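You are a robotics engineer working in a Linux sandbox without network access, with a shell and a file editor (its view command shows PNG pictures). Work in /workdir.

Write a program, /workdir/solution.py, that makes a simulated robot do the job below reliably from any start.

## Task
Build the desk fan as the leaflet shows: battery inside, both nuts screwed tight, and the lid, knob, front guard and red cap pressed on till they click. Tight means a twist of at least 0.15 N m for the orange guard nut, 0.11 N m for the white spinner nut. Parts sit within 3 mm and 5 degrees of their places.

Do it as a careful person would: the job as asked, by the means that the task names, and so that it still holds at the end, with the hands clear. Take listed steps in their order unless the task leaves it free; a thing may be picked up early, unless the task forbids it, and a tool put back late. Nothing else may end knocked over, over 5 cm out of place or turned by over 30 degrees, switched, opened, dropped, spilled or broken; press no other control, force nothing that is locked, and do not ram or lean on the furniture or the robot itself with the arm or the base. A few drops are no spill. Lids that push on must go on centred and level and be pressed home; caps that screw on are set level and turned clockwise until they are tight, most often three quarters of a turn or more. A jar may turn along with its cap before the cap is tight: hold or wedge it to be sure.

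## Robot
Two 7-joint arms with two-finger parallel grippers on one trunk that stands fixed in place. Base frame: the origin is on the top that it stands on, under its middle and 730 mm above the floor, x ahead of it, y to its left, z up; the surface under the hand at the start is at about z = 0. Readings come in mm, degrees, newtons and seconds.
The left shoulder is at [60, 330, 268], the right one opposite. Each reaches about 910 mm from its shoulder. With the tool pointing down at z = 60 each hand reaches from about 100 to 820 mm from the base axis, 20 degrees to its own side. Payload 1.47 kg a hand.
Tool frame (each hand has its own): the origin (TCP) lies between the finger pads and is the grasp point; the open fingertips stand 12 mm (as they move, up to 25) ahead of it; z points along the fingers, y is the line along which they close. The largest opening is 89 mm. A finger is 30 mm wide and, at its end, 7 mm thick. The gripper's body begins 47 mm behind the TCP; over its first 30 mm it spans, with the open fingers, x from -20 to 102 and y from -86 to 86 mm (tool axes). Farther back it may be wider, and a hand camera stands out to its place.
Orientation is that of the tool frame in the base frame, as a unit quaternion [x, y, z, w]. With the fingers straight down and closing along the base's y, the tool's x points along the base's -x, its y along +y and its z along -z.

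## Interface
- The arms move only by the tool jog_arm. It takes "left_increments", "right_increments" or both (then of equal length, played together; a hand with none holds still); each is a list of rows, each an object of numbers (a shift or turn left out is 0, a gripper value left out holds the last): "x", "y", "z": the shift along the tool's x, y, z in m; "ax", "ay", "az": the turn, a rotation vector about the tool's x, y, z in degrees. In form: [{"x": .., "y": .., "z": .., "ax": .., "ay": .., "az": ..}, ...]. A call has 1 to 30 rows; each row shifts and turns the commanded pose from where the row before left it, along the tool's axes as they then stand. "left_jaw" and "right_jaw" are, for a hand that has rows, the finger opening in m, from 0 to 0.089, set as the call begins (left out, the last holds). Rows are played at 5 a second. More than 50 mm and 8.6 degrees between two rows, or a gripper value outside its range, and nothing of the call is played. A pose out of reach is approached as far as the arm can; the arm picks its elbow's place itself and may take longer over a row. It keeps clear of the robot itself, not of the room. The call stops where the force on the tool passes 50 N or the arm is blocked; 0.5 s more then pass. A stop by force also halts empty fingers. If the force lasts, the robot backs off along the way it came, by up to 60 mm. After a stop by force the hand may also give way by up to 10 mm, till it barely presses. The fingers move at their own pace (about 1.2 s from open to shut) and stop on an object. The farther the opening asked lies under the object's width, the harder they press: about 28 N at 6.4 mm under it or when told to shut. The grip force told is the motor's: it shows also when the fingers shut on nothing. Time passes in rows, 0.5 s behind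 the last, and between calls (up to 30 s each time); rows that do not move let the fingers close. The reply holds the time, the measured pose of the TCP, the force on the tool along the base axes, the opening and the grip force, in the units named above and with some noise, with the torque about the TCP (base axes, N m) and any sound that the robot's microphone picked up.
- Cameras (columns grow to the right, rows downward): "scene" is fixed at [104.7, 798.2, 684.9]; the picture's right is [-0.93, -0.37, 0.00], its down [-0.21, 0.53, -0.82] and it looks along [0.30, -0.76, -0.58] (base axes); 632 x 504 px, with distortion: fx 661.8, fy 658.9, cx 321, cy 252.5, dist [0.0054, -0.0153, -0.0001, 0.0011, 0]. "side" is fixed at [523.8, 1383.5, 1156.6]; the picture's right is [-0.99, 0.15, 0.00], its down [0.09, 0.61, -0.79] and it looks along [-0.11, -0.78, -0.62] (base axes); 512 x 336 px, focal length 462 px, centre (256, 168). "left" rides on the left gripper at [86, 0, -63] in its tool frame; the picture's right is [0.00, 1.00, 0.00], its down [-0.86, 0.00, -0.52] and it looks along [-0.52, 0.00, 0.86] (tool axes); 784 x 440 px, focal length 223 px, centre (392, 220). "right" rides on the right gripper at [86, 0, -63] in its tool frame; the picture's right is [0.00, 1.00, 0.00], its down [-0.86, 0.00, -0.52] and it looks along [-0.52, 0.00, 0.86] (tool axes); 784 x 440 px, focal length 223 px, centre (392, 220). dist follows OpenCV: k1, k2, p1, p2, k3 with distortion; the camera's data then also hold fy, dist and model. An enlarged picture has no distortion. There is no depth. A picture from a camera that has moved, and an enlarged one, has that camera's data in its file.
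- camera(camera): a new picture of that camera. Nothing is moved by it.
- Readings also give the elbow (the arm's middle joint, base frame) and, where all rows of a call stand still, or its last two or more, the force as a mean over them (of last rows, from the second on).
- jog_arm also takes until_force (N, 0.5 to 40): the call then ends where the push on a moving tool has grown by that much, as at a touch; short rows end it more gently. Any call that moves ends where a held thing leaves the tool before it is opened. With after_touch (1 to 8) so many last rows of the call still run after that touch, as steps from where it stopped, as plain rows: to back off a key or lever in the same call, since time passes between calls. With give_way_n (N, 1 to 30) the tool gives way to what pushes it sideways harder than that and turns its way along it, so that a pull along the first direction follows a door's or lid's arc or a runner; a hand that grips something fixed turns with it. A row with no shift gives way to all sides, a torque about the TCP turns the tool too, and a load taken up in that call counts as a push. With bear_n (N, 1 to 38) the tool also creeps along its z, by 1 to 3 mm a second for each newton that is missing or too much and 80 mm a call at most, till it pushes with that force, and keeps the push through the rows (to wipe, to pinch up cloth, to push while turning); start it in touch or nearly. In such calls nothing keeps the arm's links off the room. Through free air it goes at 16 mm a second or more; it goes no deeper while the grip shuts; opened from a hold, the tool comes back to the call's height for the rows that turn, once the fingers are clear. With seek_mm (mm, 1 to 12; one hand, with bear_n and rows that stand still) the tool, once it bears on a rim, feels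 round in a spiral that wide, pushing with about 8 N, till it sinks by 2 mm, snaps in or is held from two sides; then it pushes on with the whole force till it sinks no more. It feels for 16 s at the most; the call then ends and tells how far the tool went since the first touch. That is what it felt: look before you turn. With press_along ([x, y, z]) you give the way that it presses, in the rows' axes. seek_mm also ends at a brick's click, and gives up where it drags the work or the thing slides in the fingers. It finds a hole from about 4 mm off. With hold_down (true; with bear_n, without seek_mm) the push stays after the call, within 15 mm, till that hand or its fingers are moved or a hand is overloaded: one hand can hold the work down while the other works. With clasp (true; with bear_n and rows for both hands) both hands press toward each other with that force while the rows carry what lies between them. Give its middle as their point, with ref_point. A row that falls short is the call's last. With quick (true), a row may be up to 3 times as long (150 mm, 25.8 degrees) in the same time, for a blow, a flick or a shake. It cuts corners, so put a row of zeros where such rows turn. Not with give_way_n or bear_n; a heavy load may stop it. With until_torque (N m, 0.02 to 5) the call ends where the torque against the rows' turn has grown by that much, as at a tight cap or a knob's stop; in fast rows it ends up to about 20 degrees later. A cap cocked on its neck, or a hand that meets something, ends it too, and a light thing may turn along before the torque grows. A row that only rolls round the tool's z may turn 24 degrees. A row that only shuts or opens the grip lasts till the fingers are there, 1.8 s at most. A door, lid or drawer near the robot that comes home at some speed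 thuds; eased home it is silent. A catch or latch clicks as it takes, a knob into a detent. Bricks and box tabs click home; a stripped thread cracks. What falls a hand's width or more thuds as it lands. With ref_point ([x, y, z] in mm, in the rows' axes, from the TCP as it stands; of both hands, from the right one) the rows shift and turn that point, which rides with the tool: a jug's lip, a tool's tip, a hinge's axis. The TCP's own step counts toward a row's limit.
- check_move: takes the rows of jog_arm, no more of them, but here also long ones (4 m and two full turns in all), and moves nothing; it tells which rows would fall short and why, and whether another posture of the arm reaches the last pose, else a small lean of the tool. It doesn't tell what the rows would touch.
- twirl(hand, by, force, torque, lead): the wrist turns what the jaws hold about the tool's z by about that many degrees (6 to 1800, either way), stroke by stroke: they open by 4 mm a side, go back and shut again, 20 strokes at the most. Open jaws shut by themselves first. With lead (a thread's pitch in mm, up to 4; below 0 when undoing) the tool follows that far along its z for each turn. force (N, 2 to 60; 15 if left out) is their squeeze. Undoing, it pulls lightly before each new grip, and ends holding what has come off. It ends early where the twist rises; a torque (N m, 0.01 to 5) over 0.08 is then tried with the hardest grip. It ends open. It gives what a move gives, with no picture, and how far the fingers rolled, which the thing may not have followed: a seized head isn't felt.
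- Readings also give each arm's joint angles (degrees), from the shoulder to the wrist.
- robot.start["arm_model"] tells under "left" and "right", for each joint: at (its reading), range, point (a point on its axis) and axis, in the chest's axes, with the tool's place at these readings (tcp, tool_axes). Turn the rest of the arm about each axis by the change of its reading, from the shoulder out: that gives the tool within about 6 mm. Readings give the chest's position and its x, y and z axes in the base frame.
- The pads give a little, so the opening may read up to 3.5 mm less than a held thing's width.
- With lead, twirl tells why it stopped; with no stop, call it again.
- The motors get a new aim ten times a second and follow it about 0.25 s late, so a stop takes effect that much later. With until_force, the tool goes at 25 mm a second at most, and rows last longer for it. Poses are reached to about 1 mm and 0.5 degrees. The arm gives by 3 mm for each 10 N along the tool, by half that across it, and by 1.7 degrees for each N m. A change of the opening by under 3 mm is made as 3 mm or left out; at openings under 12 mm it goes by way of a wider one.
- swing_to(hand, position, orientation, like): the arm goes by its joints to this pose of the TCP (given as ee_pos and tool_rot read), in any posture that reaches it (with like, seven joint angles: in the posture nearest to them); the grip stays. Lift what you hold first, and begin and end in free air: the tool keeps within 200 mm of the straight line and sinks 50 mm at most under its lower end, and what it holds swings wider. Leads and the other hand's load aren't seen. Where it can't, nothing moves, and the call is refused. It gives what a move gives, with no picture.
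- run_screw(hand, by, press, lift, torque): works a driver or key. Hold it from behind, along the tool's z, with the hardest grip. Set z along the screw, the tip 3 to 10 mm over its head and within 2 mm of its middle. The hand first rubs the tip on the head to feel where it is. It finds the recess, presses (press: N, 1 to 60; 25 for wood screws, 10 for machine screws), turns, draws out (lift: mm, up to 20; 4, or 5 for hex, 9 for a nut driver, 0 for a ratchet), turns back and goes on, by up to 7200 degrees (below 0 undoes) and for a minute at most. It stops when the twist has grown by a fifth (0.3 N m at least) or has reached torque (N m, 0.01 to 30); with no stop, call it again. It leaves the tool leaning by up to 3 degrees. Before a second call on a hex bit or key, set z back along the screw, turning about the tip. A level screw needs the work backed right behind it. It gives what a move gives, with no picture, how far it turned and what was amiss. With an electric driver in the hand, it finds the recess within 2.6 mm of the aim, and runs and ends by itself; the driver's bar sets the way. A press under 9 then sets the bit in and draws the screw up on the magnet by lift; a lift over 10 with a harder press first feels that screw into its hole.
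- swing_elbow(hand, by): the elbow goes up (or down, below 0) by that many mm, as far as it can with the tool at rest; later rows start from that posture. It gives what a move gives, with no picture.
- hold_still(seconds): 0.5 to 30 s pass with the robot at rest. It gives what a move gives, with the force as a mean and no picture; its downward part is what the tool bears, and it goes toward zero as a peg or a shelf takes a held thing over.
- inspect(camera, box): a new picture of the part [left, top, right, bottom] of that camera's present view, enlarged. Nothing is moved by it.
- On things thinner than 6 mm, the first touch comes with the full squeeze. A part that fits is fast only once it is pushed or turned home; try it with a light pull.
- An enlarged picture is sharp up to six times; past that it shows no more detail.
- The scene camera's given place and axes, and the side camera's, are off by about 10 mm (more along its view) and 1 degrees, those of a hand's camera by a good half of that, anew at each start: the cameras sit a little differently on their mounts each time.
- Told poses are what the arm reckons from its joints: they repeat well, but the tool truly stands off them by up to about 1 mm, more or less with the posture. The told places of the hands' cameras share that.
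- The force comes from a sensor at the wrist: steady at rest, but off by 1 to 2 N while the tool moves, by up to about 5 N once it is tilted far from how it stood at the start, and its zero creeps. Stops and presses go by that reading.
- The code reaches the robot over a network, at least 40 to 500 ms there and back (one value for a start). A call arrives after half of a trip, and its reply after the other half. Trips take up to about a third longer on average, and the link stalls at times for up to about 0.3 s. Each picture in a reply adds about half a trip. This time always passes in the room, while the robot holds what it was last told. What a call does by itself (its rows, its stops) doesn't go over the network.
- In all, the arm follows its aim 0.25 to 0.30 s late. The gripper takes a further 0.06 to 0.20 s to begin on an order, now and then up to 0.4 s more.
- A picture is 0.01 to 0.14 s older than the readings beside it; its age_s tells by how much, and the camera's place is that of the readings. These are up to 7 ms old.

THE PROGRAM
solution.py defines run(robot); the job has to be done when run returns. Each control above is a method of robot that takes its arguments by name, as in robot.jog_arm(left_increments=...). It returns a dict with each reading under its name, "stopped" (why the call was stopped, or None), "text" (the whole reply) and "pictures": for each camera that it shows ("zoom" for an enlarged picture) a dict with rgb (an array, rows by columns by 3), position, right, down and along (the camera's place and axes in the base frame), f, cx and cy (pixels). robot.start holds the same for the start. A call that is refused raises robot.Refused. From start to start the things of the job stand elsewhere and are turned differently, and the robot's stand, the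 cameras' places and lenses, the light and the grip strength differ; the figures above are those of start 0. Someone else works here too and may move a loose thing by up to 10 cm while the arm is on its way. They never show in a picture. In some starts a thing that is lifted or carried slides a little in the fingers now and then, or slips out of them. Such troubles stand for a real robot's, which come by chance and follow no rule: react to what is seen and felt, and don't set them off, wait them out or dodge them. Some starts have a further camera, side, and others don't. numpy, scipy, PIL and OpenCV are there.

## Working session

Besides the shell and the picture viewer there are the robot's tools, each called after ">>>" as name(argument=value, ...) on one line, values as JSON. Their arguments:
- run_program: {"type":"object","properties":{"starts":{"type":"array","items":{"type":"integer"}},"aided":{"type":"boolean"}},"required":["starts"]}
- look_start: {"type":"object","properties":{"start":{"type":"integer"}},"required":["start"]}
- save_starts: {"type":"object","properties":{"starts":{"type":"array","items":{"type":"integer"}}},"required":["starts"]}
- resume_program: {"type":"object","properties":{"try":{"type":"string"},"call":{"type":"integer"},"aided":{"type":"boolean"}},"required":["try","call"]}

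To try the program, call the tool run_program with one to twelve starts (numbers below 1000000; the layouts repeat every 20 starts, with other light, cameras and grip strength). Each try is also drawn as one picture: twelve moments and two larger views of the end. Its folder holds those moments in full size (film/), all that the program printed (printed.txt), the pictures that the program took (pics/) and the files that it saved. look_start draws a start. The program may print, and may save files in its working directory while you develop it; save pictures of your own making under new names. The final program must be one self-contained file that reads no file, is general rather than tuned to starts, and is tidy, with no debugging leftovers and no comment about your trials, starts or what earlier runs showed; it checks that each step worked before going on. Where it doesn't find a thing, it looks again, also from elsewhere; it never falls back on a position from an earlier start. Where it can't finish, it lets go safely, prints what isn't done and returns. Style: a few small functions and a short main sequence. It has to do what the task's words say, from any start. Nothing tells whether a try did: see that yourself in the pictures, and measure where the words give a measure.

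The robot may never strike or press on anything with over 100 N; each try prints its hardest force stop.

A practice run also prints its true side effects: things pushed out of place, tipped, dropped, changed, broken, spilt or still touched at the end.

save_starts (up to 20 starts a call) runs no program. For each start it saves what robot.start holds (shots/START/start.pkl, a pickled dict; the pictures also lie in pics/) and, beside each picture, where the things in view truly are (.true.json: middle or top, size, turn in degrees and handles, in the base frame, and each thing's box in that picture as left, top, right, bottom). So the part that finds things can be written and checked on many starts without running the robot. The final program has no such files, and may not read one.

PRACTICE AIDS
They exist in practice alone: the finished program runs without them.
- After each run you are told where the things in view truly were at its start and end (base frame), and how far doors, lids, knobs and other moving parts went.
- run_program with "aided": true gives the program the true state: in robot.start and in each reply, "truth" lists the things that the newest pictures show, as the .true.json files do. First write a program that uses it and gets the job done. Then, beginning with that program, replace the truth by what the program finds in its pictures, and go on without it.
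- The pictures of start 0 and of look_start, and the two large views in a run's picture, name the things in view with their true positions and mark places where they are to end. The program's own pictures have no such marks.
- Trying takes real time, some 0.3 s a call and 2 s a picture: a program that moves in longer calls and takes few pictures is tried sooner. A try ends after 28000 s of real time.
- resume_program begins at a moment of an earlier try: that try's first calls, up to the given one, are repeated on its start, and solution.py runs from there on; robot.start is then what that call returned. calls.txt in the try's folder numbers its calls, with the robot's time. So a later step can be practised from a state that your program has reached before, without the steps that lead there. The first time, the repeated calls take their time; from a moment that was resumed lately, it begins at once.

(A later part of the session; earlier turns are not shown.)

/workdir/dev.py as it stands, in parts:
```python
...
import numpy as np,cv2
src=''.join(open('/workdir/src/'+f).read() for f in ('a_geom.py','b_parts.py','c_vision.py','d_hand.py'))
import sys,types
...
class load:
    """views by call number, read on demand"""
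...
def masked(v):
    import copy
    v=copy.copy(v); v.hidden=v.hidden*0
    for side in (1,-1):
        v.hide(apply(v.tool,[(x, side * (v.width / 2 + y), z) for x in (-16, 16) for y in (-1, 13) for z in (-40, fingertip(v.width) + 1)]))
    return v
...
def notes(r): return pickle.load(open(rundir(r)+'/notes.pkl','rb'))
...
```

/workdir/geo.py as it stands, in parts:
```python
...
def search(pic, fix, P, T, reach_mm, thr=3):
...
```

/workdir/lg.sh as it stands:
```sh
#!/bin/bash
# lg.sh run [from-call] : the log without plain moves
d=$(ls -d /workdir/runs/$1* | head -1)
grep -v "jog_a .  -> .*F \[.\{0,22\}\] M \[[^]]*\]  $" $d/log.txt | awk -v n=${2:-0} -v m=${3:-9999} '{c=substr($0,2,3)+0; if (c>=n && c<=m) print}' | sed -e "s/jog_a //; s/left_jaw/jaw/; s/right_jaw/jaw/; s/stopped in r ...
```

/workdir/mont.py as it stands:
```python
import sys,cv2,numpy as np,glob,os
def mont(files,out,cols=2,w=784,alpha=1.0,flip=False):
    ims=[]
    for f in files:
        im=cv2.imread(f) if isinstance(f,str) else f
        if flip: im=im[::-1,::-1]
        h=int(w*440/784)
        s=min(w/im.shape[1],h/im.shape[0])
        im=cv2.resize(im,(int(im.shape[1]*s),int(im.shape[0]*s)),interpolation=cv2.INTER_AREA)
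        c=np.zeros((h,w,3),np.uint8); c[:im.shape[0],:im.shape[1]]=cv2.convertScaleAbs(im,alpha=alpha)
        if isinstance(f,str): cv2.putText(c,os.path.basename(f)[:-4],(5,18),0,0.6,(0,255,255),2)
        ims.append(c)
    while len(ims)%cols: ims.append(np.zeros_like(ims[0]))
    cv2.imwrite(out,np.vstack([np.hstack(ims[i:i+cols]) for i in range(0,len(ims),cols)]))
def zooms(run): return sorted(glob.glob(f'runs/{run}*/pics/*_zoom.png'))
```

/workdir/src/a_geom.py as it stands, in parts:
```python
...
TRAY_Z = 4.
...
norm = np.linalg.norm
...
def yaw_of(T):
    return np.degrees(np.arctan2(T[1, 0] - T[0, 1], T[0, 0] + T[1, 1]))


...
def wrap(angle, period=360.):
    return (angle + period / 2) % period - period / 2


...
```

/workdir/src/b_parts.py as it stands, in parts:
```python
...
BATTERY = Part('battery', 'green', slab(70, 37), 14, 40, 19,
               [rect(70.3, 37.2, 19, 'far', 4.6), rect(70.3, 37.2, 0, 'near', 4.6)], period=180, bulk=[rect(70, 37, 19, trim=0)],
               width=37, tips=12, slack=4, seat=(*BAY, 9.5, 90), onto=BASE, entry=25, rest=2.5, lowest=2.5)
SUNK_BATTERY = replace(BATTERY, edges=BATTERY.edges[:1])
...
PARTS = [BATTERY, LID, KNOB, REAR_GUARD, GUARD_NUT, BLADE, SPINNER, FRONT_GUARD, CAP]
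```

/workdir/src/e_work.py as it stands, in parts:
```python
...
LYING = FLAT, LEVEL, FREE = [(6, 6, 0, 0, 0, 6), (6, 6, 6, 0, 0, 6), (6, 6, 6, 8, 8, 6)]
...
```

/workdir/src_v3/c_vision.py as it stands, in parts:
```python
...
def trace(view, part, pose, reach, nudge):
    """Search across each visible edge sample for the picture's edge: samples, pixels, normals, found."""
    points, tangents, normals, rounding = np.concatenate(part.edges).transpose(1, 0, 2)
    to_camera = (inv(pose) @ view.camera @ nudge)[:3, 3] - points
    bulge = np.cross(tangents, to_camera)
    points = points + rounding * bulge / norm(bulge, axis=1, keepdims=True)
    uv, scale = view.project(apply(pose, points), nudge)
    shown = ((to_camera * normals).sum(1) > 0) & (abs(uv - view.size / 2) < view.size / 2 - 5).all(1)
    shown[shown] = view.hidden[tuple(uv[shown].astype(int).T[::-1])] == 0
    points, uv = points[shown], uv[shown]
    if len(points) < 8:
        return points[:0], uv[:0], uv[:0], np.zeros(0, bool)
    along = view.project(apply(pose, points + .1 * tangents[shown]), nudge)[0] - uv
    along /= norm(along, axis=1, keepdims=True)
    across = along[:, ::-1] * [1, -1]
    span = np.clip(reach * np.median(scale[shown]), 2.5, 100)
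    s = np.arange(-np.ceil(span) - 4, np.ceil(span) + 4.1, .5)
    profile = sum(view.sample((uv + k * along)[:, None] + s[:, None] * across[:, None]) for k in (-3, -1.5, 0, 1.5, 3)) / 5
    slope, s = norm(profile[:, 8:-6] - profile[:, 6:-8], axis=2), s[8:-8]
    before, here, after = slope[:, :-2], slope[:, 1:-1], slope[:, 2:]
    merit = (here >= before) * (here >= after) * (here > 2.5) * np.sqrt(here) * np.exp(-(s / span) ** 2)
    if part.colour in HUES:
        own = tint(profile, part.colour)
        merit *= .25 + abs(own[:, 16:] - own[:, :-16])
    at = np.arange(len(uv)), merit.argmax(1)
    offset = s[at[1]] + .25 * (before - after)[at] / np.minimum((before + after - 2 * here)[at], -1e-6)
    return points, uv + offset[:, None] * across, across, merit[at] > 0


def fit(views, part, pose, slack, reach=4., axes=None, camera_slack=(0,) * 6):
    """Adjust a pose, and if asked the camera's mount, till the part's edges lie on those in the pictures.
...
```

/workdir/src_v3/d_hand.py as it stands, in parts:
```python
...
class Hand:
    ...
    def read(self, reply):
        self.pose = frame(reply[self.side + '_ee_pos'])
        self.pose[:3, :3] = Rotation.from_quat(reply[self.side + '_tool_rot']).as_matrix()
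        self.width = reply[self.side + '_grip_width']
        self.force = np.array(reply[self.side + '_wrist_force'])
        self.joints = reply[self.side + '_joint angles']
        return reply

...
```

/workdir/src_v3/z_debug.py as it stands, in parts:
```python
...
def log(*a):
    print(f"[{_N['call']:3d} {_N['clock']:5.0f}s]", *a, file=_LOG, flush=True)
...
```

```bash
cd /workdir && ./lg.sh 025_start35 466 495 260; echo; ./lg.sh 025_start35 95 176 200 | grep -E "fit|seat|SETB|TOUCH|====" | sed -e 's/j \[.*\] w/w/' 
```

```text
[466 1103s] r {jaw: 0.029} -> [221.5, -308.2, 38.6] y-165.0 t14.8 j [-28, 177, -8] el [-29, -328, 552] w 36.3 16.4 F [0.2, 0.8, 0.4] M [-0.13, 0.02, 0.01] 
[467 1106s] r {until_force: 4.5} -> [228.7, -306.4, 67.9] y-165.0 t14.8 j [-34, 174, -8] el [-59, -331, 541] w 36.3 16.5 F [0.3, 0.8, 0.3] M [-0.13, 0.03, 0.01] 
[468 1106s] fit red cap [ 221.96 -308.31 33. ] yaw 0.0 tilt [0. 0.] q *0.91 1.00 1.00 1.00 moved [ 0.17 -0.65 -0. ]
[470 1111s] r -> [357.6, 1.7, 268.7] y-135.4 t14.9 j [8, 100, 6] el [130, -278, 553] w 28.5 0.1 F [0.0, 1.1, 0.9] M [-0.15, -0.03, 0.02] row 9: the held thing left the tool [heard: thud]
[470 1111s] SETBACK row 9: the held thing left the tool; the commanded pose is now the measured one
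[470 1111s] CHECKPOINT 470
[471 1114s] r {jaw: 0.046} -> [358.0, 1.3, 268.5] y-135.6 t14.9 j [8, 100, 6] el [130, -278, 553] w 45.6 0.2 F [0.0, 0.8, 0.6] M [-0.11, -0.03, 0.0] 
[472 1114s] fit red cap [381.88 23.72 260.38] yaw 29.7 tilt [ -7.48 -15.7 ] q 0.36 0.36 0.56 0.36 0.50 *0.73 moved [29.18 27.08 26.58]
[472 1114s] seat [28.15 23.88 68.38] 17.377116681261956
[472 1114s] grasp [377.66 25.15 295.3 ] yaw 149.9 tilt [ 0.08 -2.74] room 287.3582097284984
[473 1119s] r {jaw: 0.052} -> [375.3, 25.6, 340.6] y150.1 t3.0 j [-3, 102, 79] el [81, -295, 563] w 51.6 0.0 F [-0.2, 0.7, 0.3] M [-0.11, -0.04, -0.02] 
[474 1119s] fit red cap [377.51 19.5 252.75] yaw 27.5 tilt [-26.51 -21.84] q 0.42 0.47 0.55 0.45 0.52 *0.71 moved [-4.37 -4.22 -7.63]
[474 1119s] SETBACK the red cap has moved
[474 1119s] CHECKPOINT 474
[475 1122s] r {jaw: 0.0516} -> [375.3, 25.6, 340.7] y150.1 t3.0 j [-3, 102, 79] el [81, -295, 563] w 51.6 0.0 F [-0.3, 0.5, 0.2] M [-0.09, -0.04, -0.02] 
[476 1122s] fit red cap [377.67 19.43 252.86] yaw 27.5 tilt [-26.51 -21.84] q *0.66 0.68 0.71 0.64 0.73 0.68 moved [ 0.16 -0.07 0.11]
[476 1122s] seat [23.94 19.59 60.86] 34.342988898855126
[476 1122s] grasp [370.43 29.02 287.77] yaw -47.9 tilt [-8.79 -5.65] room 255.51639411741
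[477 1129s] r {jaw: 0.052} -> [365.3, 35.5, 332.6] y-48.1 t10.3 j [3, 96, -74] el [105, -281, 558] w 51.6 0.1 F [-0.2, 1.0, 0.6] M [-0.15, -0.01, -0.03] 
[478 1129s] fit red cap [349.79 49.35 307.62] yaw 27.5 tilt [-26.51 -21.84] q 0.21 0.22 0.31 0.29 *0.33 0.46 moved [-27.88 29.92 54.76]
[478 1129s] SETBACK the red cap is not where it was expected
[478 1129s] CHECKPOINT 478
[479 1132s] r {jaw: 0.0516} -> [365.4, 35.5, 332.7] y-48.1 t10.3 j [3, 96, -74] el [105, -281, 558] w 51.6 0.1 F [-0.1, 1.1, 0.6] M [-0.17, -0.01, -0.04] 
[480 1132s] fit red cap [376.81 19.69 252.35] yaw 27.5 tilt [-26.51 -21.84] q 0.22 0.21 0.22 *0.28 0.42 0.38 moved [-0.86 0.26 -0.51]
[487 1145s] fit red cap [ 85.65 -216.98 40. ] yaw 0.0 tilt [0. 0.] q *0.62 0.63 0.75 0.37 moved [-0.38 1.54 0. ]
[490 1148s] confirm [ 39.41 -219.21 -2.86] yaw 0.0 tilt [0.11 0.11] 0.9663865546218487
[490 1148s] seat [-314.32 -219.05 -194.86] 0.15318755073857018
[490 1148s] grasp [ 36.94 -209.82 32.77] yaw -75.0 tilt [-23.07 -6.11] room 63.90941440737615
[491 1152s] r {jaw: 0.052} -> [14.2, -114.6, 253.6] y-76.0 t23.9 j [-67, 135, -52] el [-196, -384, 410] w 51.6 0.0 F [-0.3, 0.5, 0.6] M [-0.06, -0.03, 0.0] 
[492 1153s] r {jaw: 0.052} -> [14.9, -116.2, 250.1] y-76.1 t23.8 j [-68, 136, -52] el [-197, -386, 408] w 51.6 0.1 F [-0.2, 0.7, 0.8] M [-0.06, -0.01, -0.01] ["right hand out of reach, approached as far as the arm can: row 1 (row 1: the arm would meet the robo
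[492 1153s] SETBACK the hand fell short of its goal
[492 1153s] CHECKPOINT 492
[493 1156s] r {jaw: 0.0516} -> [14.8, -116.1, 250.2] y-76.1 t23.9 j [-68, 136, -52] el [-197, -386, 408] w 51.6 0.2 F [-0.2, 0.6, 0.7] M [-0.06, -0.02, -0.01] 
[494 1156s] fit red cap [ 39.41 -219.21 -2.86] yaw 0.0 tilt [0.11 0.11] q moved [0. 0. 0.]

[ 97 171s] fit battery [222.06 21.37 13.57] yaw -90.3 tilt [0. 0.] q 0.68 *1.00 1.00 moved [ 0.37 -0.74 -2.68]
[ 97 171s] seat [ 0.07 -0.53 0.07] 0.0
[ 97 171s] ===== lid
[ 97 171s] seat [ 1.6 -174.36 -29.5 ] 0.0
[102 187s] fit lid [ 223.79 -152.22 4. ] yaw 89.9 tilt [0. 0.] q *0.95 0.97 0.98 moved [0.2 0.24 0. ]
[105 193s] fit lid [ 223.79 -152.24 4. ] yaw 90.0 tilt [0. 0.] q *0.88 1.00 1.00 moved [ 0. -0.02 0. ]
[108 199s] fit lid [ 224.2 -152.24 34. ] yaw 89.6 tilt [-0. -0.] q *1.00 1.00 1.00 1.00 moved [ 0.24 0. -0. ]
[111 204s] fit lid [221.88 22.44 233.47] yaw 90.0 tilt [0.28 0.08] q 0.78 *0.90 0.88 1.00 moved [ 0.23 0. -0.63]
[112 204s] fit base [283.43 0.26 4. ] yaw -0.0 tilt [0. 0.] q *0.66 moved [-0.13 0.33 0. ]
[114 208s] fit lid [220.61 24.46 50.46] yaw 90.2 tilt [-0.07 -0.22] q 0.65 0.67 *0.88 0.85 moved [-1.95 3.24 -0.3 ]
[120 218s] r {until_force: 4.5} -> [223.5, 17.7, 79.1] y-90.1 t0.6 w 12.0 23.7 F [-3.2, 0.7, 1.6] M [-0.03, 0.05, 0.14] row 3: TOUCH 
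[121 218s] fit lid [219.97 23.62 46.8 ] yaw 90.1 tilt [-0.04 0.02] q 0.64 0.66 *0.86 0.77 moved [-1.4 2.23 4.63]
[121 218s] seat [-1.88 1.41 13.3 ] 0.0
[123 221s] r {until_force: 6} -> [223.4, 17.3, 79.0] y-90.5 t0.8 w 12.0 23.9 F [-2.0, -0.2, 0.7] M [-0.05, -0.01, 0.05] row 3: TOUCH 
[124 222s] r {until_force: 4.5} -> [223.4, 18.4, 78.9] y-90.6 t0.8 w 12.0 23.4 F [-0.7, 0.4, 0.2] M [-0.12, 0.02, 0.02] row 3: TOUCH 
[125 222s] fit lid [220.07 24.42 46.62] yaw 89.6 tilt [0.08 0.24] q *0.77 0.87 0.87 0.78 moved [ 0.27 -0.01 -0. ]
[125 222s] seat [-1.78 2.21 13.12] 0.0
[127 226s] r {until_force: 6} -> [223.1, 19.0, 78.8] y-90.4 t0.6 w 12.0 24.0 F [-0.3, 0.3, 0.3] M [-0.12, 0.03, 0.0] row 4: TOUCH 
[128 227s] r {until_force: 4.5} -> [223.1, 19.2, 78.8] y-90.4 t0.6 w 12.0 24.0 F [-0.2, 0.5, 0.3] M [-0.09, 0.01, -0.01] row 3: TOUCH 
[129 227s] fit lid [219.82 25.22 46.51] yaw 89.7 tilt [ 0.1 -0.03] q *0.78 0.86 0.86 0.87 moved [-0.09 0. 0. ]
[129 227s] seat [-2.03 3.01 13.01] 0.0
[131 231s] r {until_force: 6} -> [223.1, 19.9, 78.7] y-90.4 t0.6 w 12.0 24.3 F [-1.2, -0.6, 3.0] M [-0.25, 0.0, 0.01] row 4: TOUCH 
[132 232s] r {until_force: 4.5} -> [222.8, 20.0, 78.3] y-90.4 t0.5 w 12.0 23.8 F [-0.6, 1.0, 0.2] M [-0.11, 0.01, -0.01] row 3: TOUCH 
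[133 232s] fit lid [219.81 25.93 45.98] yaw 89.9 tilt [-0.04 -0.22] q *0.86 0.84 0.87 0.85 moved [ 0.19 -0.01 -0. ]
[133 232s] seat [-2.04 3.72 12.48] 0.0
[135 236s] r {until_force: 6} -> [222.6, 20.8, 76.1] y-90.0 t1.1 w 12.0 23.7 F [-0.5, 1.5, -0.4] M [-0.02, 0.06, 0.0] row 4: TOUCH 
[136 237s] r {until_force: 4.5} -> [222.9, 21.6, 76.2] y-90.0 t1.1 w 12.0 23.3 F [-0.7, 0.5, 1.3] M [-0.05, 0.02, 0.0] row 3: TOUCH 
[137 237s] fit lid [219.37 27.64 43.94] yaw 90.2 tilt [0.18 0.44] q *0.86 0.81 0.87 0.85 moved [-0.14 0. 0. ]
[137 237s] seat [-2.48 5.43 10.44] 0.0
[139 240s] r {until_force: 6} -> [222.2, 20.6, 76.0] y-90.3 t0.6 w 12.0 23.9 F [-0.2, 1.0, 2.2] M [0.05, 0.04, 0.0] row 4: TOUCH 
[140 242s] r {until_force: 4.5} -> [222.5, 21.0, 76.1] y-90.3 t0.8 w 12.0 24.2 F [-0.4, 0.4, 1.7] M [0.01, -0.01, 0.0] row 3: TOUCH 
[141 242s] fit lid [219.16 26.89 43.78] yaw 90.2 tilt [-0.09 -0.09] q *0.81 0.81 0.86 0.82 moved [-0.14 -0.01 0. ]
[141 242s] seat [-2.69 4.68 10.28] 0.0
[143 245s] r {until_force: 6} -> [222.6, 20.7, 76.3] y-90.3 t0.9 w 12.0 24.1 F [-0.7, 1.9, 0.3] M [-0.02, 0.04, 0.0] row 4: TOUCH 
[144 246s] r {until_force: 4.5} -> [222.6, 20.9, 76.1] y-90.3 t0.9 w 12.0 23.7 F [-1.2, 0.6, 2.0] M [0.01, 0.03, 0.02] row 3: TOUCH 
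[145 246s] fit lid [219.15 26.83 43.8 ] yaw 90.2 tilt [-0.02 0.1 ] q *0.83 0.83 0.83 0.74 moved [-0. -0. 0.]
[145 246s] seat [-2.7 4.62 10.3 ] 0.0
[147 250s] r {until_force: 6} -> [222.7, 20.5, 76.1] y-90.3 t0.8 w 12.0 23.5 F [-0.5, 2.0, 0.0] M [-0.03, 0.0, 0.01] row 4: TOUCH 
[148 251s] r {until_force: 4.5} -> [222.8, 21.0, 75.9] y-90.2 t0.9 w 12.0 23.4 F [-0.5, 0.3, 1.7] M [0.0, 0.0, -0.01] row 4: TOUCH 
[149 251s] fit lid [219.25 27.26 43.67] yaw 90.4 tilt [0.6 0.13] q *0.80 0.77 0.81 0.87 moved [-0.07 -0. 0. ]
[149 251s] seat [-2.6 5.05 10.17] 0.0
[151 254s] r {until_force: 6} -> [222.5, 20.7, 76.3] y-90.6 t1.0 w 12.0 23.8 F [-0.7, 1.9, 0.5] M [-0.03, 0.01, 0.03] row 4: TOUCH 
[152 256s] r {until_force: 4.5} -> [222.7, 20.8, 76.1] y-90.4 t0.9 w 12.0 23.6 F [-0.4, 0.2, 1.9] M [0.02, 0.05, 0.0] row 3: TOUCH 
[153 256s] fit lid [219.24 26.92 43.83] yaw 90.1 tilt [0.32 0.03] q *0.81 0.81 0.80 0.73 moved [ 0.01 -0. -0. ]
[153 256s] seat [-2.61 4.71 10.33] 0.0
[155 259s] r {until_force: 6} -> [222.7, 20.9, 76.4] y-90.5 t1.2 w 12.0 23.1 F [0.0, 1.5, -0.1] M [-0.05, 0.03, -0.01] row 3: TOUCH 
[156 260s] r {until_force: 4.5} -> [222.8, 21.2, 76.2] y-90.4 t1.2 w 12.0 24.0 F [-0.8, 0.1, 2.4] M [0.0, 0.07, 0.02] row 3: TOUCH 
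[157 260s] fit lid [219.31 27.15 43.91] yaw 90.2 tilt [0.02 0.08] q *0.84 0.84 0.86 0.76 moved [-0. -0. 0.]
[157 260s] seat [-2.54 4.94 10.41] 0.0
[159 264s] r {until_force: 6} -> [222.6, 21.1, 76.2] y-90.6 t1.2 w 12.0 23.8 F [-1.7, 0.6, 2.6] M [0.02, 0.07, 0.06] row 4: TOUCH 
[160 265s] r {until_force: 4.5} -> [222.6, 21.1, 76.1] y-90.6 t1.2 w 12.0 23.8 F [-1.2, 0.2, 2.5] M [0.01, 0.04, 0.02] row 3: TOUCH 
[161 265s] fit lid [219.24 27.02 43.78] yaw 90.1 tilt [-0.04 -0.19] q *0.87 0.87 0.87 0.82 moved [-0.04 -0.01 0. ]
[161 265s] seat [-2.61 4.81 10.28] 0.0
[163 269s] r {until_force: 6} -> [222.8, 20.7, 76.3] y-90.4 t1.1 w 12.0 23.6 F [-0.3, 1.7, -0.3] M [-0.02, -0.02, 0.0] row 4: TOUCH 
[164 270s] r {until_force: 4.5} -> [222.8, 20.9, 76.1] y-90.4 t1.1 w 12.0 23.6 F [-0.6, 0.3, 1.8] M [-0.03, 0.02, 0.01] row 4: TOUCH 
[165 270s] fit lid [219.24 27.05 43.84] yaw 90.2 tilt [ 0.38 -0.09] q *0.83 0.83 0.81 0.87 moved [-0.12 0.01 0. ]
[165 270s] seat [-2.61 4.84 10.34] 0.0
[167 274s] r {until_force: 6} -> [222.7, 20.6, 76.2] y-90.5 t1.3 w 12.0 24.0 F [0.1, 0.1, 1.8] M [0.0, 0.05, -0.01] row 3: TOUCH 
[168 275s] r {until_force: 4.5} -> [222.5, 20.6, 76.1] y-90.7 t1.1 w 12.0 24.0 F [0.2, -0.1, 2.3] M [-0.01, 0.03, 0.01] row 4: TOUCH 
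[169 275s] fit lid [219.18 26.63 43.8 ] yaw 90.3 tilt [ 0.18 -0.24] q *0.87 0.87 0.87 0.87 moved [ 0.11 -0.02 -0. ]
[169 275s] seat [-2.68 4.42 10.3 ] 0.0
[170 277s] SETBACK the lid did not go onto its seat
[174 286s] r {until_force: 4.5} -> [227.6, -158.1, 45.8] y-91.1 t1.2 w 12.0 23.9 F [-0.1, 0.5, -0.4] M [-0.08, -0.02, -0.01] row 8: TOUCH 
```

```bash
cd /workdir && ./lg.sh 025_start34 80 175 260 | grep -E "fit|seat|SETB|TOUCH|====|grasp" | sed -e 's/j \[.*\] w/w/'; echo; ./lg.sh 025_start32 338 346 260 | grep -E "fit|SETB"
```

```text
[ 82 147s] fit battery [223.15 20.69 230.74] yaw -88.8 tilt [-0.28 0.3 ] q 0.15 *0.91 0.91 1.00 moved [ 0.39 -0.48 -3.16]
[ 83 147s] fit base [283.94 0.22 4. ] yaw 0.2 tilt [0. 0.] q *0.74 moved [0.18 0.2 0. ]
[ 85 151s] fit battery [221.2 22.86 50.71] yaw -90.2 tilt [0.26 0.43] q *0.91 0.92 0.96 1.00 moved [-0.27 0.01 -0. ]
[ 91 162s] l {until_force: 4.5} -> [222.5, 25.3, 68.9] y88.9 t8.5 w 36.6 23.4 F [-0.4, -0.3, -1.3] M [0.04, -0.05, 0.01] row 7: TOUCH 
[ 92 162s] fit battery [222.34 21.57 28.87] yaw -89.8 tilt [-0.05 0.25] q 0.81 *0.89 1.00 1.00 moved [-0.11 -0.07 -0.46]
[ 92 162s] seat [ 0.07 -0.37 15.37] 0.9414401623603399
[ 96 169s] l {until_force: 4.5} -> [223.1, 25.9, 66.0] y88.5 t8.6 w 36.6 23.1 F [0.1, -1.3, 0.4] M [0.09, -0.09, 0.02] row 5: TOUCH 
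[ 97 169s] fit battery [223.55 24.49 23.96] yaw -90.6 tilt [ 0.05 -0.31] q 0.58 0.57 *1.00 1.00 moved [ 0.3 2.25 -2.01]
[ 97 169s] seat [ 1.28 2.55 10.46] 1.0330904052025132
[104 181s] l {until_force: 4.5} -> [221.5, 24.7, 68.5] y89.3 t8.4 w 36.6 23.8 F [0.0, 0.2, -0.9] M [0.07, -0.03, 0.02] row 3: TOUCH 
[105 181s] fit battery [221.79 23.42 26.05] yaw -90.2 tilt [ 0.31 -0.09] q 0.72 *0.91 0.93 1.00 moved [ 0.03 -0.05 -0.4 ]
[105 181s] seat [-0.49 1.48 12.55] 0.7920868326514751
[110 189s] l {until_force: 4.5} -> [223.1, 22.5, 66.6] y90.1 t9.3 w 36.6 23.9 F [-0.1, 0.2, -0.8] M [0.09, -0.04, 0.02] row 5: TOUCH 
[111 189s] fit battery [223.82 20.65 24.18] yaw -88.7 tilt [-0.47 0.01] q *1.00 1.00 1.00 1.00 moved [ 0.41 -0.01 0.01]
[111 189s] seat [ 1.54 -1.29 10.68] 0.6590311404911767
[118 201s] l {until_force: 4.5} -> [222.0, 24.2, 66.4] y88.9 t9.2 w 36.6 23.2 F [0.3, -4.4, -1.8] M [-0.13, -0.08, 0.06] row 4: TOUCH 
[119 201s] fit battery [223.09 22.56 23.98] yaw -89.7 tilt [-0.17 -0.44] q *1.00 1.00 1.00 1.00 moved [ 0.07 -0. 0. ]
[119 201s] seat [ 0.81 0.62 10.48] 0.8211737938908252
[126 213s] l {until_force: 4.5} -> [220.9, 23.5, 67.3] y88.9 t9.3 w 36.6 23.5 F [-0.1, 0.9, -0.5] M [0.04, -0.01, 0.03] row 4: TOUCH 
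[127 213s] fit battery [221.63 21.8 24.88] yaw -89.9 tilt [-0.25 0.16] q *0.97 1.00 1.00 1.00 moved [ 0.11 -0. 0. ]
[127 213s] seat [-0.65 -0.15 11.38] 0.6211144967107987
[131 220s] l {until_force: 4.5} -> [223.0, 23.4, 66.2] y88.9 t9.3 w 36.6 23.3 F [-0.2, -0.4, 0.0] M [0.08, -0.03, 0.01] row 4: TOUCH 
[132 220s] fit battery [223.96 21.88 23.77] yaw -90.5 tilt [ 0. -0.49] q *0.88 1.00 1.00 1.00 moved [-0.17 0.01 -0.01]
[132 220s] seat [ 1.69 -0.06 10.27] 0.3765073564625748
[140 232s] fit battery [221.91 23.84 17.67] yaw -89.0 tilt [0.07 0.25] q *0.94 1.00 1.00 1.00 moved [ 0.42 -0.01 0.02]
[140 232s] seat [-0.37 1.9 4.17] 0.0
[144 239s] fit battery [221.72 27.7 13.39] yaw -89.3 tilt [0. 0.] q 0.68 *0.93 0.98 moved [-0.19 3.86 -4.29]
[144 239s] seat [-0.55 5.76 -0.11] 0.0
[144 239s] SETBACK the battery does not sit right
[148 245s] fit battery [221.85 26.51 13.39] yaw -89.4 tilt [0. 0.] q *1.00 1.00 1.00 moved [ 0.13 -1.19 0. ]
[150 247s] fit base [283.59 -0.76 4. ] yaw 0.5 tilt [0. 0.] q *0.82 moved [-0.35 -0.99 0. ]
[150 247s] seat [ 0.05 5.94 -0.11] 0.0
[150 247s] seat [ 0.05 5.94 -0.11] 0.0
[150 247s] grasp [221.85 26.51 39.85] yaw -179.4 tilt [0. 0.] room -14.734729235877523
[153 253s] fit battery [222.16 23.68 13.39] yaw -89.3 tilt [0. 0.] q *0.97 0.80 0.96 moved [ 0.32 -2.83 0. ]
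[155 258s] l {until_force: 4.5} -> [222.6, 22.2, 55.0] y-179.5 t0.1 w 75.5 3.4 F [-1.4, 1.4, 8.3] M [0.13, 0.08, 0.0] row 6: TOUCH 
[155 258s] SETBACK the fingers met something beside the battery
[159 263s] fit battery [222.17 21.28 13.39] yaw -89.2 tilt [0. 0.] q *0.98 1.00 1.00 moved [ 0. -2.4 0. ]
[161 265s] fit base [283.55 -0.72 4. ] yaw 0.5 tilt [0. 0.] q *0.97 moved [-0.04 0.04 0. ]
[161 265s] seat [ 0.4 0.62 -0.11] 0.0
[161 265s] ===== lid
[161 265s] seat [ 1.97 -172.73 -29.5 ] 0.0
[162 270s] grasp [ 223.74 -152.07 39.42] yaw -90.1 tilt [0. 0.] room 54.28230908213196
[165 278s] fit lid [ 224.33 -152.18 4. ] yaw 90.0 tilt [0. 0.] q *0.99 0.99 0.99 moved [ 0.59 -0.11 0. ]
[172 290s] fit lid [ 224.27 -152.1 4. ] yaw 89.9 tilt [0. 0.] q *0.98 0.96 0.98 moved [-0.06 0.08 0. ]
[175 296s] fit lid [ 224.79 -152.01 34.73] yaw 90.1 tilt [0. 0.] q 0.67 *1.00 1.00 1.00 moved [0.52 0. 0.73]

[339 991s] fit front guard [ 365.43 -282.12 34.97] yaw -0.0 tilt [ 0. -0.] q 0.49 *0.85 0.89 0.89 moved [ 0.02 -0.08 0.97]
[342 996s] fit front guard [351.16 -0.5 198.38] yaw 29.8 tilt [-0.03 0.22] q 0.55 0.51 *0.79 0.87 moved [-0.39 -0.7 -0.2 ]
[343 996s] fit rear guard [351.91 -0.7 109.4 ] yaw -0.3 tilt [0. 0.] q *0.44 moved [ 0.68 -0.23 0. ]
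[344 996s] SETBACK the rear guard is not where it was expected
```

```bash
cd /workdir && cat > pk.py <<'E'
import sys,glob,re
for d in sorted(sum((glob.glob(f'/workdir/runs/{r}_*') for r in sys.argv[1:]),[])):
    out={};cur=None
    for l in open(d+'/log.txt'):
        if '=====' in l: cur=l.split('===== ')[1].strip(); out[cur]=[]
        m=re.search(r'\] seat \[(.*?)\] (\S+)',l)
        if m and cur:
            e=[float(x) for x in m[1].split()]
            if abs(e[0])<15 and abs(e[1])<15: out[cur].append(round(e[2]))
    print(d[-11:],' | '.join(k[:5]+' '+','.join(map(str,v[:9])) for k,v in out.items()))
E
python3 pk.py 023 025; python3 - <<'E'
exec(open('/workdir/mont.py').read())
d='/workdir/runs/025_start35/'; e='/workdir/runs/025_start34/'
mont([d+'c111_lid.jpg',d+'c114_lid.jpg',d+'c133_lid.jpg',e+'c083_base.jpg',e+'c092_battery.jpg',e+'c144_battery.jpg'],'/tmp/m.png',cols=2,w=784,alpha=1.2)
E
```

```text
023_start20 batte 11,11,2,0 | lid 1,1 | knob 0,0 | rear  1,0,0 | guard 5,5,0 | blade 0,0 | spinn 11,11,5,5,0 | front 2,2 | red c 2,2
023_start22 batte 3,0 | lid 1,1 | knob 2,2 | rear  0,0 | guard 5,5,0 | blade 33,34,0,0 | spinn 6,6,0 | front 1,1 | red c 1,1
023_start24 batte 3,0 | lid 0,0 | knob 1,1 | rear  1,1,1 | guard 12,14,12,12,13,5,5,0 | blade 0,0 | spinn 6,6,0 | front 2,2 | red c 2,2
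023_start25 batte 2,2 | lid 1,1 | knob 11,2,2 | rear  1,1,1,1,0,0 | guard 12,15,15,13,15,6,6,0 | blade 0,0 | spinn 6,6,0 | front 2,2 | red c 6,6,1,1
023_start27 batte 25,3,0 | lid 3,1 | knob 1,1 | rear  1,1,1,1 | guard 5,5,0 | blade 0,0 | spinn 6,6,0 | front 2,2 | red c 2,2
023_start31 batte 3,0 | lid 1,1 | knob 1,1 | rear  1,1 | guard 5,5,0 | blade 33,34,0,0 | spinn 6,6,0 | front 2,2 | red c 2,2
025_start32 batte 4,0 | lid 0,0 | knob 4,2 | rear  1,0,0 | guard 6,6,0 | blade 0,0 | spinn 6,6,0 | front 2,2 | red c 1,1
025_start33 batte 3,0 | lid 1,1 | knob 1,1 | rear  0,0 | guard 5,5,0 | blade 21,12,5,0,0 | spinn 11,11,5,5,0 | front 2,2 | red c 2,2
025_start34 batte 15,10,13,11,10,11,10,4,0 | lid 1,1 | knob 2,2 | rear  12,15,0,0 | guard 5,5,0 | blade 0,0 | spinn 6,6,0 | front 2,2 | red c 2,2
025_start35 batte 3,0 | lid 13,13,13,12,10,10,10,10,10 | knob 1,1 | rear  0,0 | guard 13,12,12,5,5,0 | blade 21,11,0,0 | spinn 6,6,0 | front 1,1 | red c 
025_start36 batte 24,2,2 | lid 1,1 | knob 1,1 | rear  1,1 | guard 12,12,14,5,5,0 | blade 0,0 | spinn 6,6,0 | front 1,1 | red c 1,1
025_start37 batte 12,12,2,2 | lid 2,1 | knob 1,1 | rear  1,0 | guard 12,15,6,6,0 | blade 1,1 | spinn 6,6,0 | front 2,2 | red c 5,7,4,1
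025_start38 batte 2,2 | lid 1,1 | knob 1,1 | rear  1,1,0 | guard 5,5,0 | blade 0,0 | spinn 6,6,0 | front 2,2 | red c 2,2
025_start39 batte 3,0 | lid 1,1 | knob 2,2 | rear  1,1,1 | guard 5,5,0 | blade 0,0 | spinn 11,12,11,11,12,5,5,0 | front 1,1 | red c 1,1
025_start41 batte 2,2 | lid 0,0 | knob 10,1,1 | rear  1,1,1 | guard 12,13,12,5,5,0 | blade -1,-1 | spinn 6,6,0 | front 2,2 | red c 2,2
025_start43 batte 25,14,2,2 | lid 15,6,1,0 | knob 1,1 | rear  0,0 | guard 15,12,5,5,0 | blade 0,0 | spinn 6,6,0 | front 2,2 | red c 2,2
025_start46 batte 24,24,24,24,2,2 | lid 1,1 | knob 1,1 | rear  1,1,1,0,0 | guard 5,5,0 | blade 0,0 | spinn 6,6,0 | front 2,2 | red c 2,2
025_start48 batte 3,0 | lid 1,1 | knob 1,1 | rear  1,1 | guard 6,6,0 | blade 1,1 | spinn 6,6,0 | front 1,1 | red c 2,2
```

View /tmp/m.png

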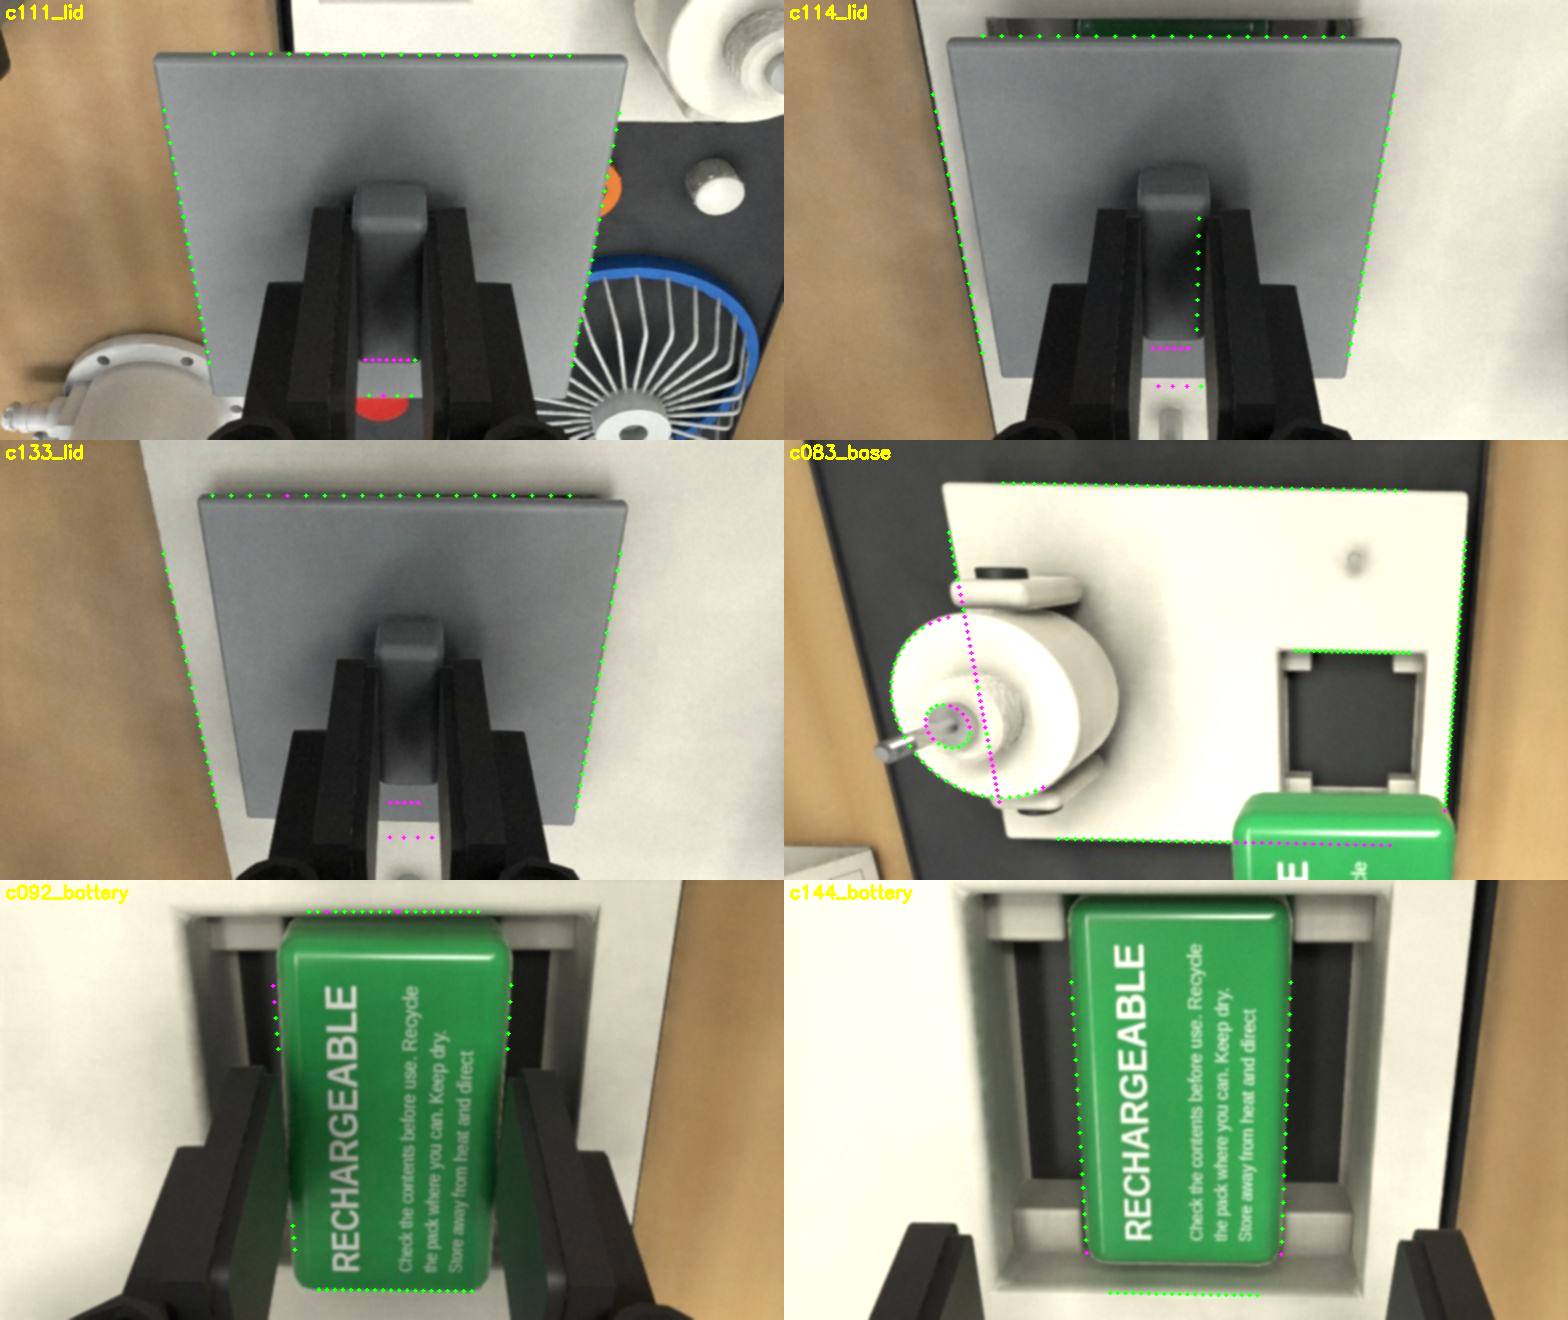

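```bash
cd /workdir && grep -hE "fit (base|rear guard|guard nut|blade|front guard) .* q \*[0-9.]+ moved" runs/025_*/log.txt | sed -E 's/.*fit ([a-z ]+) \[.*q \*([0-9.]+) .*/\1 \2/' | sort | awk '{k=$1" "($2 ~ /^[a-z]/ ? $2 : ""); a[k]=a[k]" "$NF} END{for(k in a) print k":"a[k]}'; python3 - <<'E'
exec(open('/workdir/mont.py').read())
import re
fs=[]
for d in sorted(glob.glob('/workdir/runs/025_*')):
    for l in open(d+'/log.txt'):
        m=re.match(r'\[ *(\d+) .*fit ([a-z ]+) \[.*q \*([0-9.]+) moved',l)
        if m and float(m[3])<.56: fs.append(d+f"/c{int(m[1]):03d}_{m[2].replace(' ','')}.jpg"); print(fs[-1],m[3])
mont(fs[:8],'/tmp/m.png',cols=2,w=700,alpha=1.2)
E
```

```text
blade : 0.78 0.88 0.89 0.89 0.89 0.90 0.91 0.93 0.94 0.95 0.96 0.97
rear guard: 0.44 0.47 0.47 0.48 0.50 0.52 0.55 0.57 0.59 0.61 0.62 0.63 0.67 0.78 0.79 0.80 0.80 0.81 0.83 0.84 0.85 0.87 0.88 0.89 0.90
guard nut: 0.96 0.96 0.96 0.96 0.97 0.97 0.97 0.97 0.97 0.97 0.97 0.99
base : 0.51 0.52 0.55 0.55 0.58 0.59 0.60 0.61 0.61 0.61 0.61 0.62 0.62 0.63 0.63 0.63 0.63 0.63 0.64 0.65 0.66 0.66 0.66 0.67 0.67 0.67 0.68 0.71 0.74 0.74 0.74 0.75 0.76 0.78 0.78 0.79 0.79 0.79 0.79 0.80 0.81 0.82 0.82 0.83 0.83 0.84 0.85 0.85 0.86 0.86 0.86 0.88 0.88 0.97
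front guard: 0.77 0.77 0.77 0.83 0.85 0.85 0.85 0.86 0.87 0.88 0.89
/workdir/runs/025_start32/c196_base.jpg 0.52
/workdir/runs/025_start32/c343_rearguard.jpg 0.44
/workdir/runs/025_start32/c365_rearguard.jpg 0.48
/workdir/runs/025_start33/c192_base.jpg 0.55
/workdir/runs/025_start35/c275_base.jpg 0.51
/workdir/runs/025_start35/c432_rearguard.jpg 0.47
/workdir/runs/025_start37/c393_rearguard.jpg 0.47
/workdir/runs/025_start38/c342_rearguard.jpg 0.50
/workdir/runs/025_start41/c378_rearguard.jpg 0.55
/workdir/runs/025_start43/c276_base.jpg 0.55
/workdir/runs/025_start48/c339_rearguard.jpg 0.52
```

View /tmp/m.png

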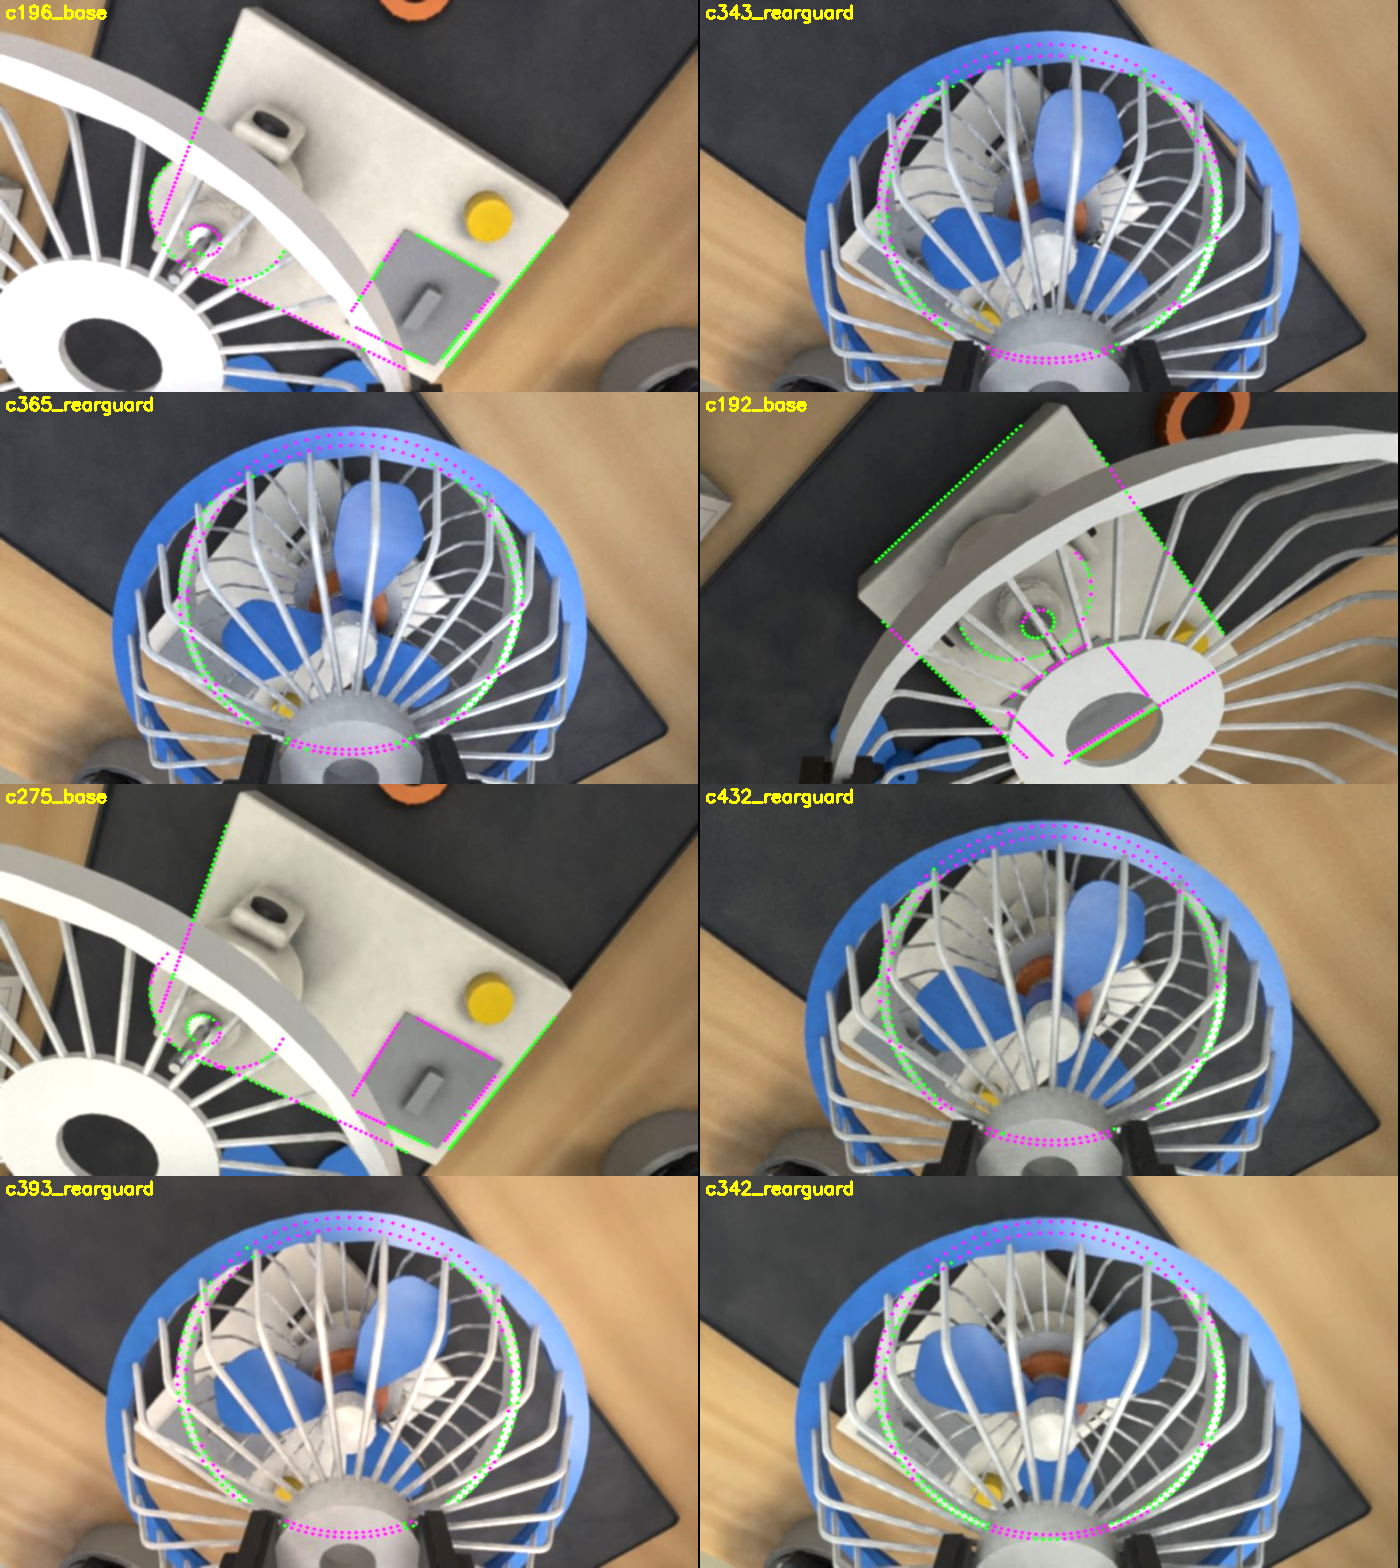

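```bash
cd /workdir && python3 - <<'E'
def sub(f,a,b):
    s=open('src/'+f).read(); assert s.count(a)==1,(f,a,s.count(a)); open('src/'+f,'w').write(s.replace(a,b))
sub('c_vision.py',"merit *= .25 + abs(own[:, 16:] - own[:, :-16])","merit *= .1 + abs(own[:, 16:] - own[:, :-16]) + (own[:, 16:] + own[:, :-16]) / 8")
E
cat > replay.py <<'E'
exec(open('/workdir/dev.py').read())
import time
FLAT, LEVEL, FREE = LYING = [(6, 6, 0, 0, 0, 6), (6, 6, 6, 0, 0, 6), (6, 6, 6, 8, 8, 6)]
HELD = [(0, 3, 0, 0, 0, 3), (0, 3, 6, 0, 0, 3), LEVEL, FREE]
def explain(view, part, guess, held):
    fits=[]
    for reach in (1.2, 4, 10):
        fits += [(rank, *fit([view], part, guess, slack, reach, view.tool if held else None)) for rank, slack in enumerate(HELD if held else LYING)]
        fits = [f for f in fits if f[1][2, 3] > TRAY_Z - 8]
        best = max((f[2] for f in fits), default=0)
        if best > .85: break
    r, pose, q, _ = min(fits, key=lambda f: (f[2] < best - .15, f[0], -f[2]), default=(0, guess, 0, 0))
    return r,pose,q,best,reach
P={p.name:p for p in PARTS}
out=[]
for r in sys.argv[2:]:
    V=load(r)
    for n in notes(r):
        if len(n['fits'])<2 or n['part'] not in P: continue
        v=masked(V[n['call']]); part=P[n['part']]; g=n['guess']
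        held=abs(v.width-part.width)<3.6 and norm((g-v.tool)[2,3])<90
        if part is BATTERY and 8<g[2,3]<26 and abs(wrap(yaw_of(g)-90,180))<3 and g[0,3]<300: part=SUNK_BATTERY
        t=time.time(); rank,pose,q,best,reach=explain(v,part,g,held)
        out.append(dict(run=r,call=n['call'],part=n['part'],held=held,guess=g,old=n['pose'],oq=max(f[1] for f in n['fits']),new=pose,q=q,best=best,rank=rank,reach=reach,truth=n['truth'],t=time.time()-t))
pickle.dump(out,open(sys.argv[1],'wb'))
E
export OMP_NUM_THREADS=1 OPENBLAS_NUM_THREADS=1; (python3 replay.py /tmp/r1.pkl 023_start20 023_start22 023_start24 023_start25 023_start27 023_start31 025_start32 &  python3 replay.py /tmp/r2.pkl 025_start34 025_start35 025_start37 025_start38 025_start43 025_start46 025_start48; wait) 2>&1 | tail
```

```text
(no output)
```

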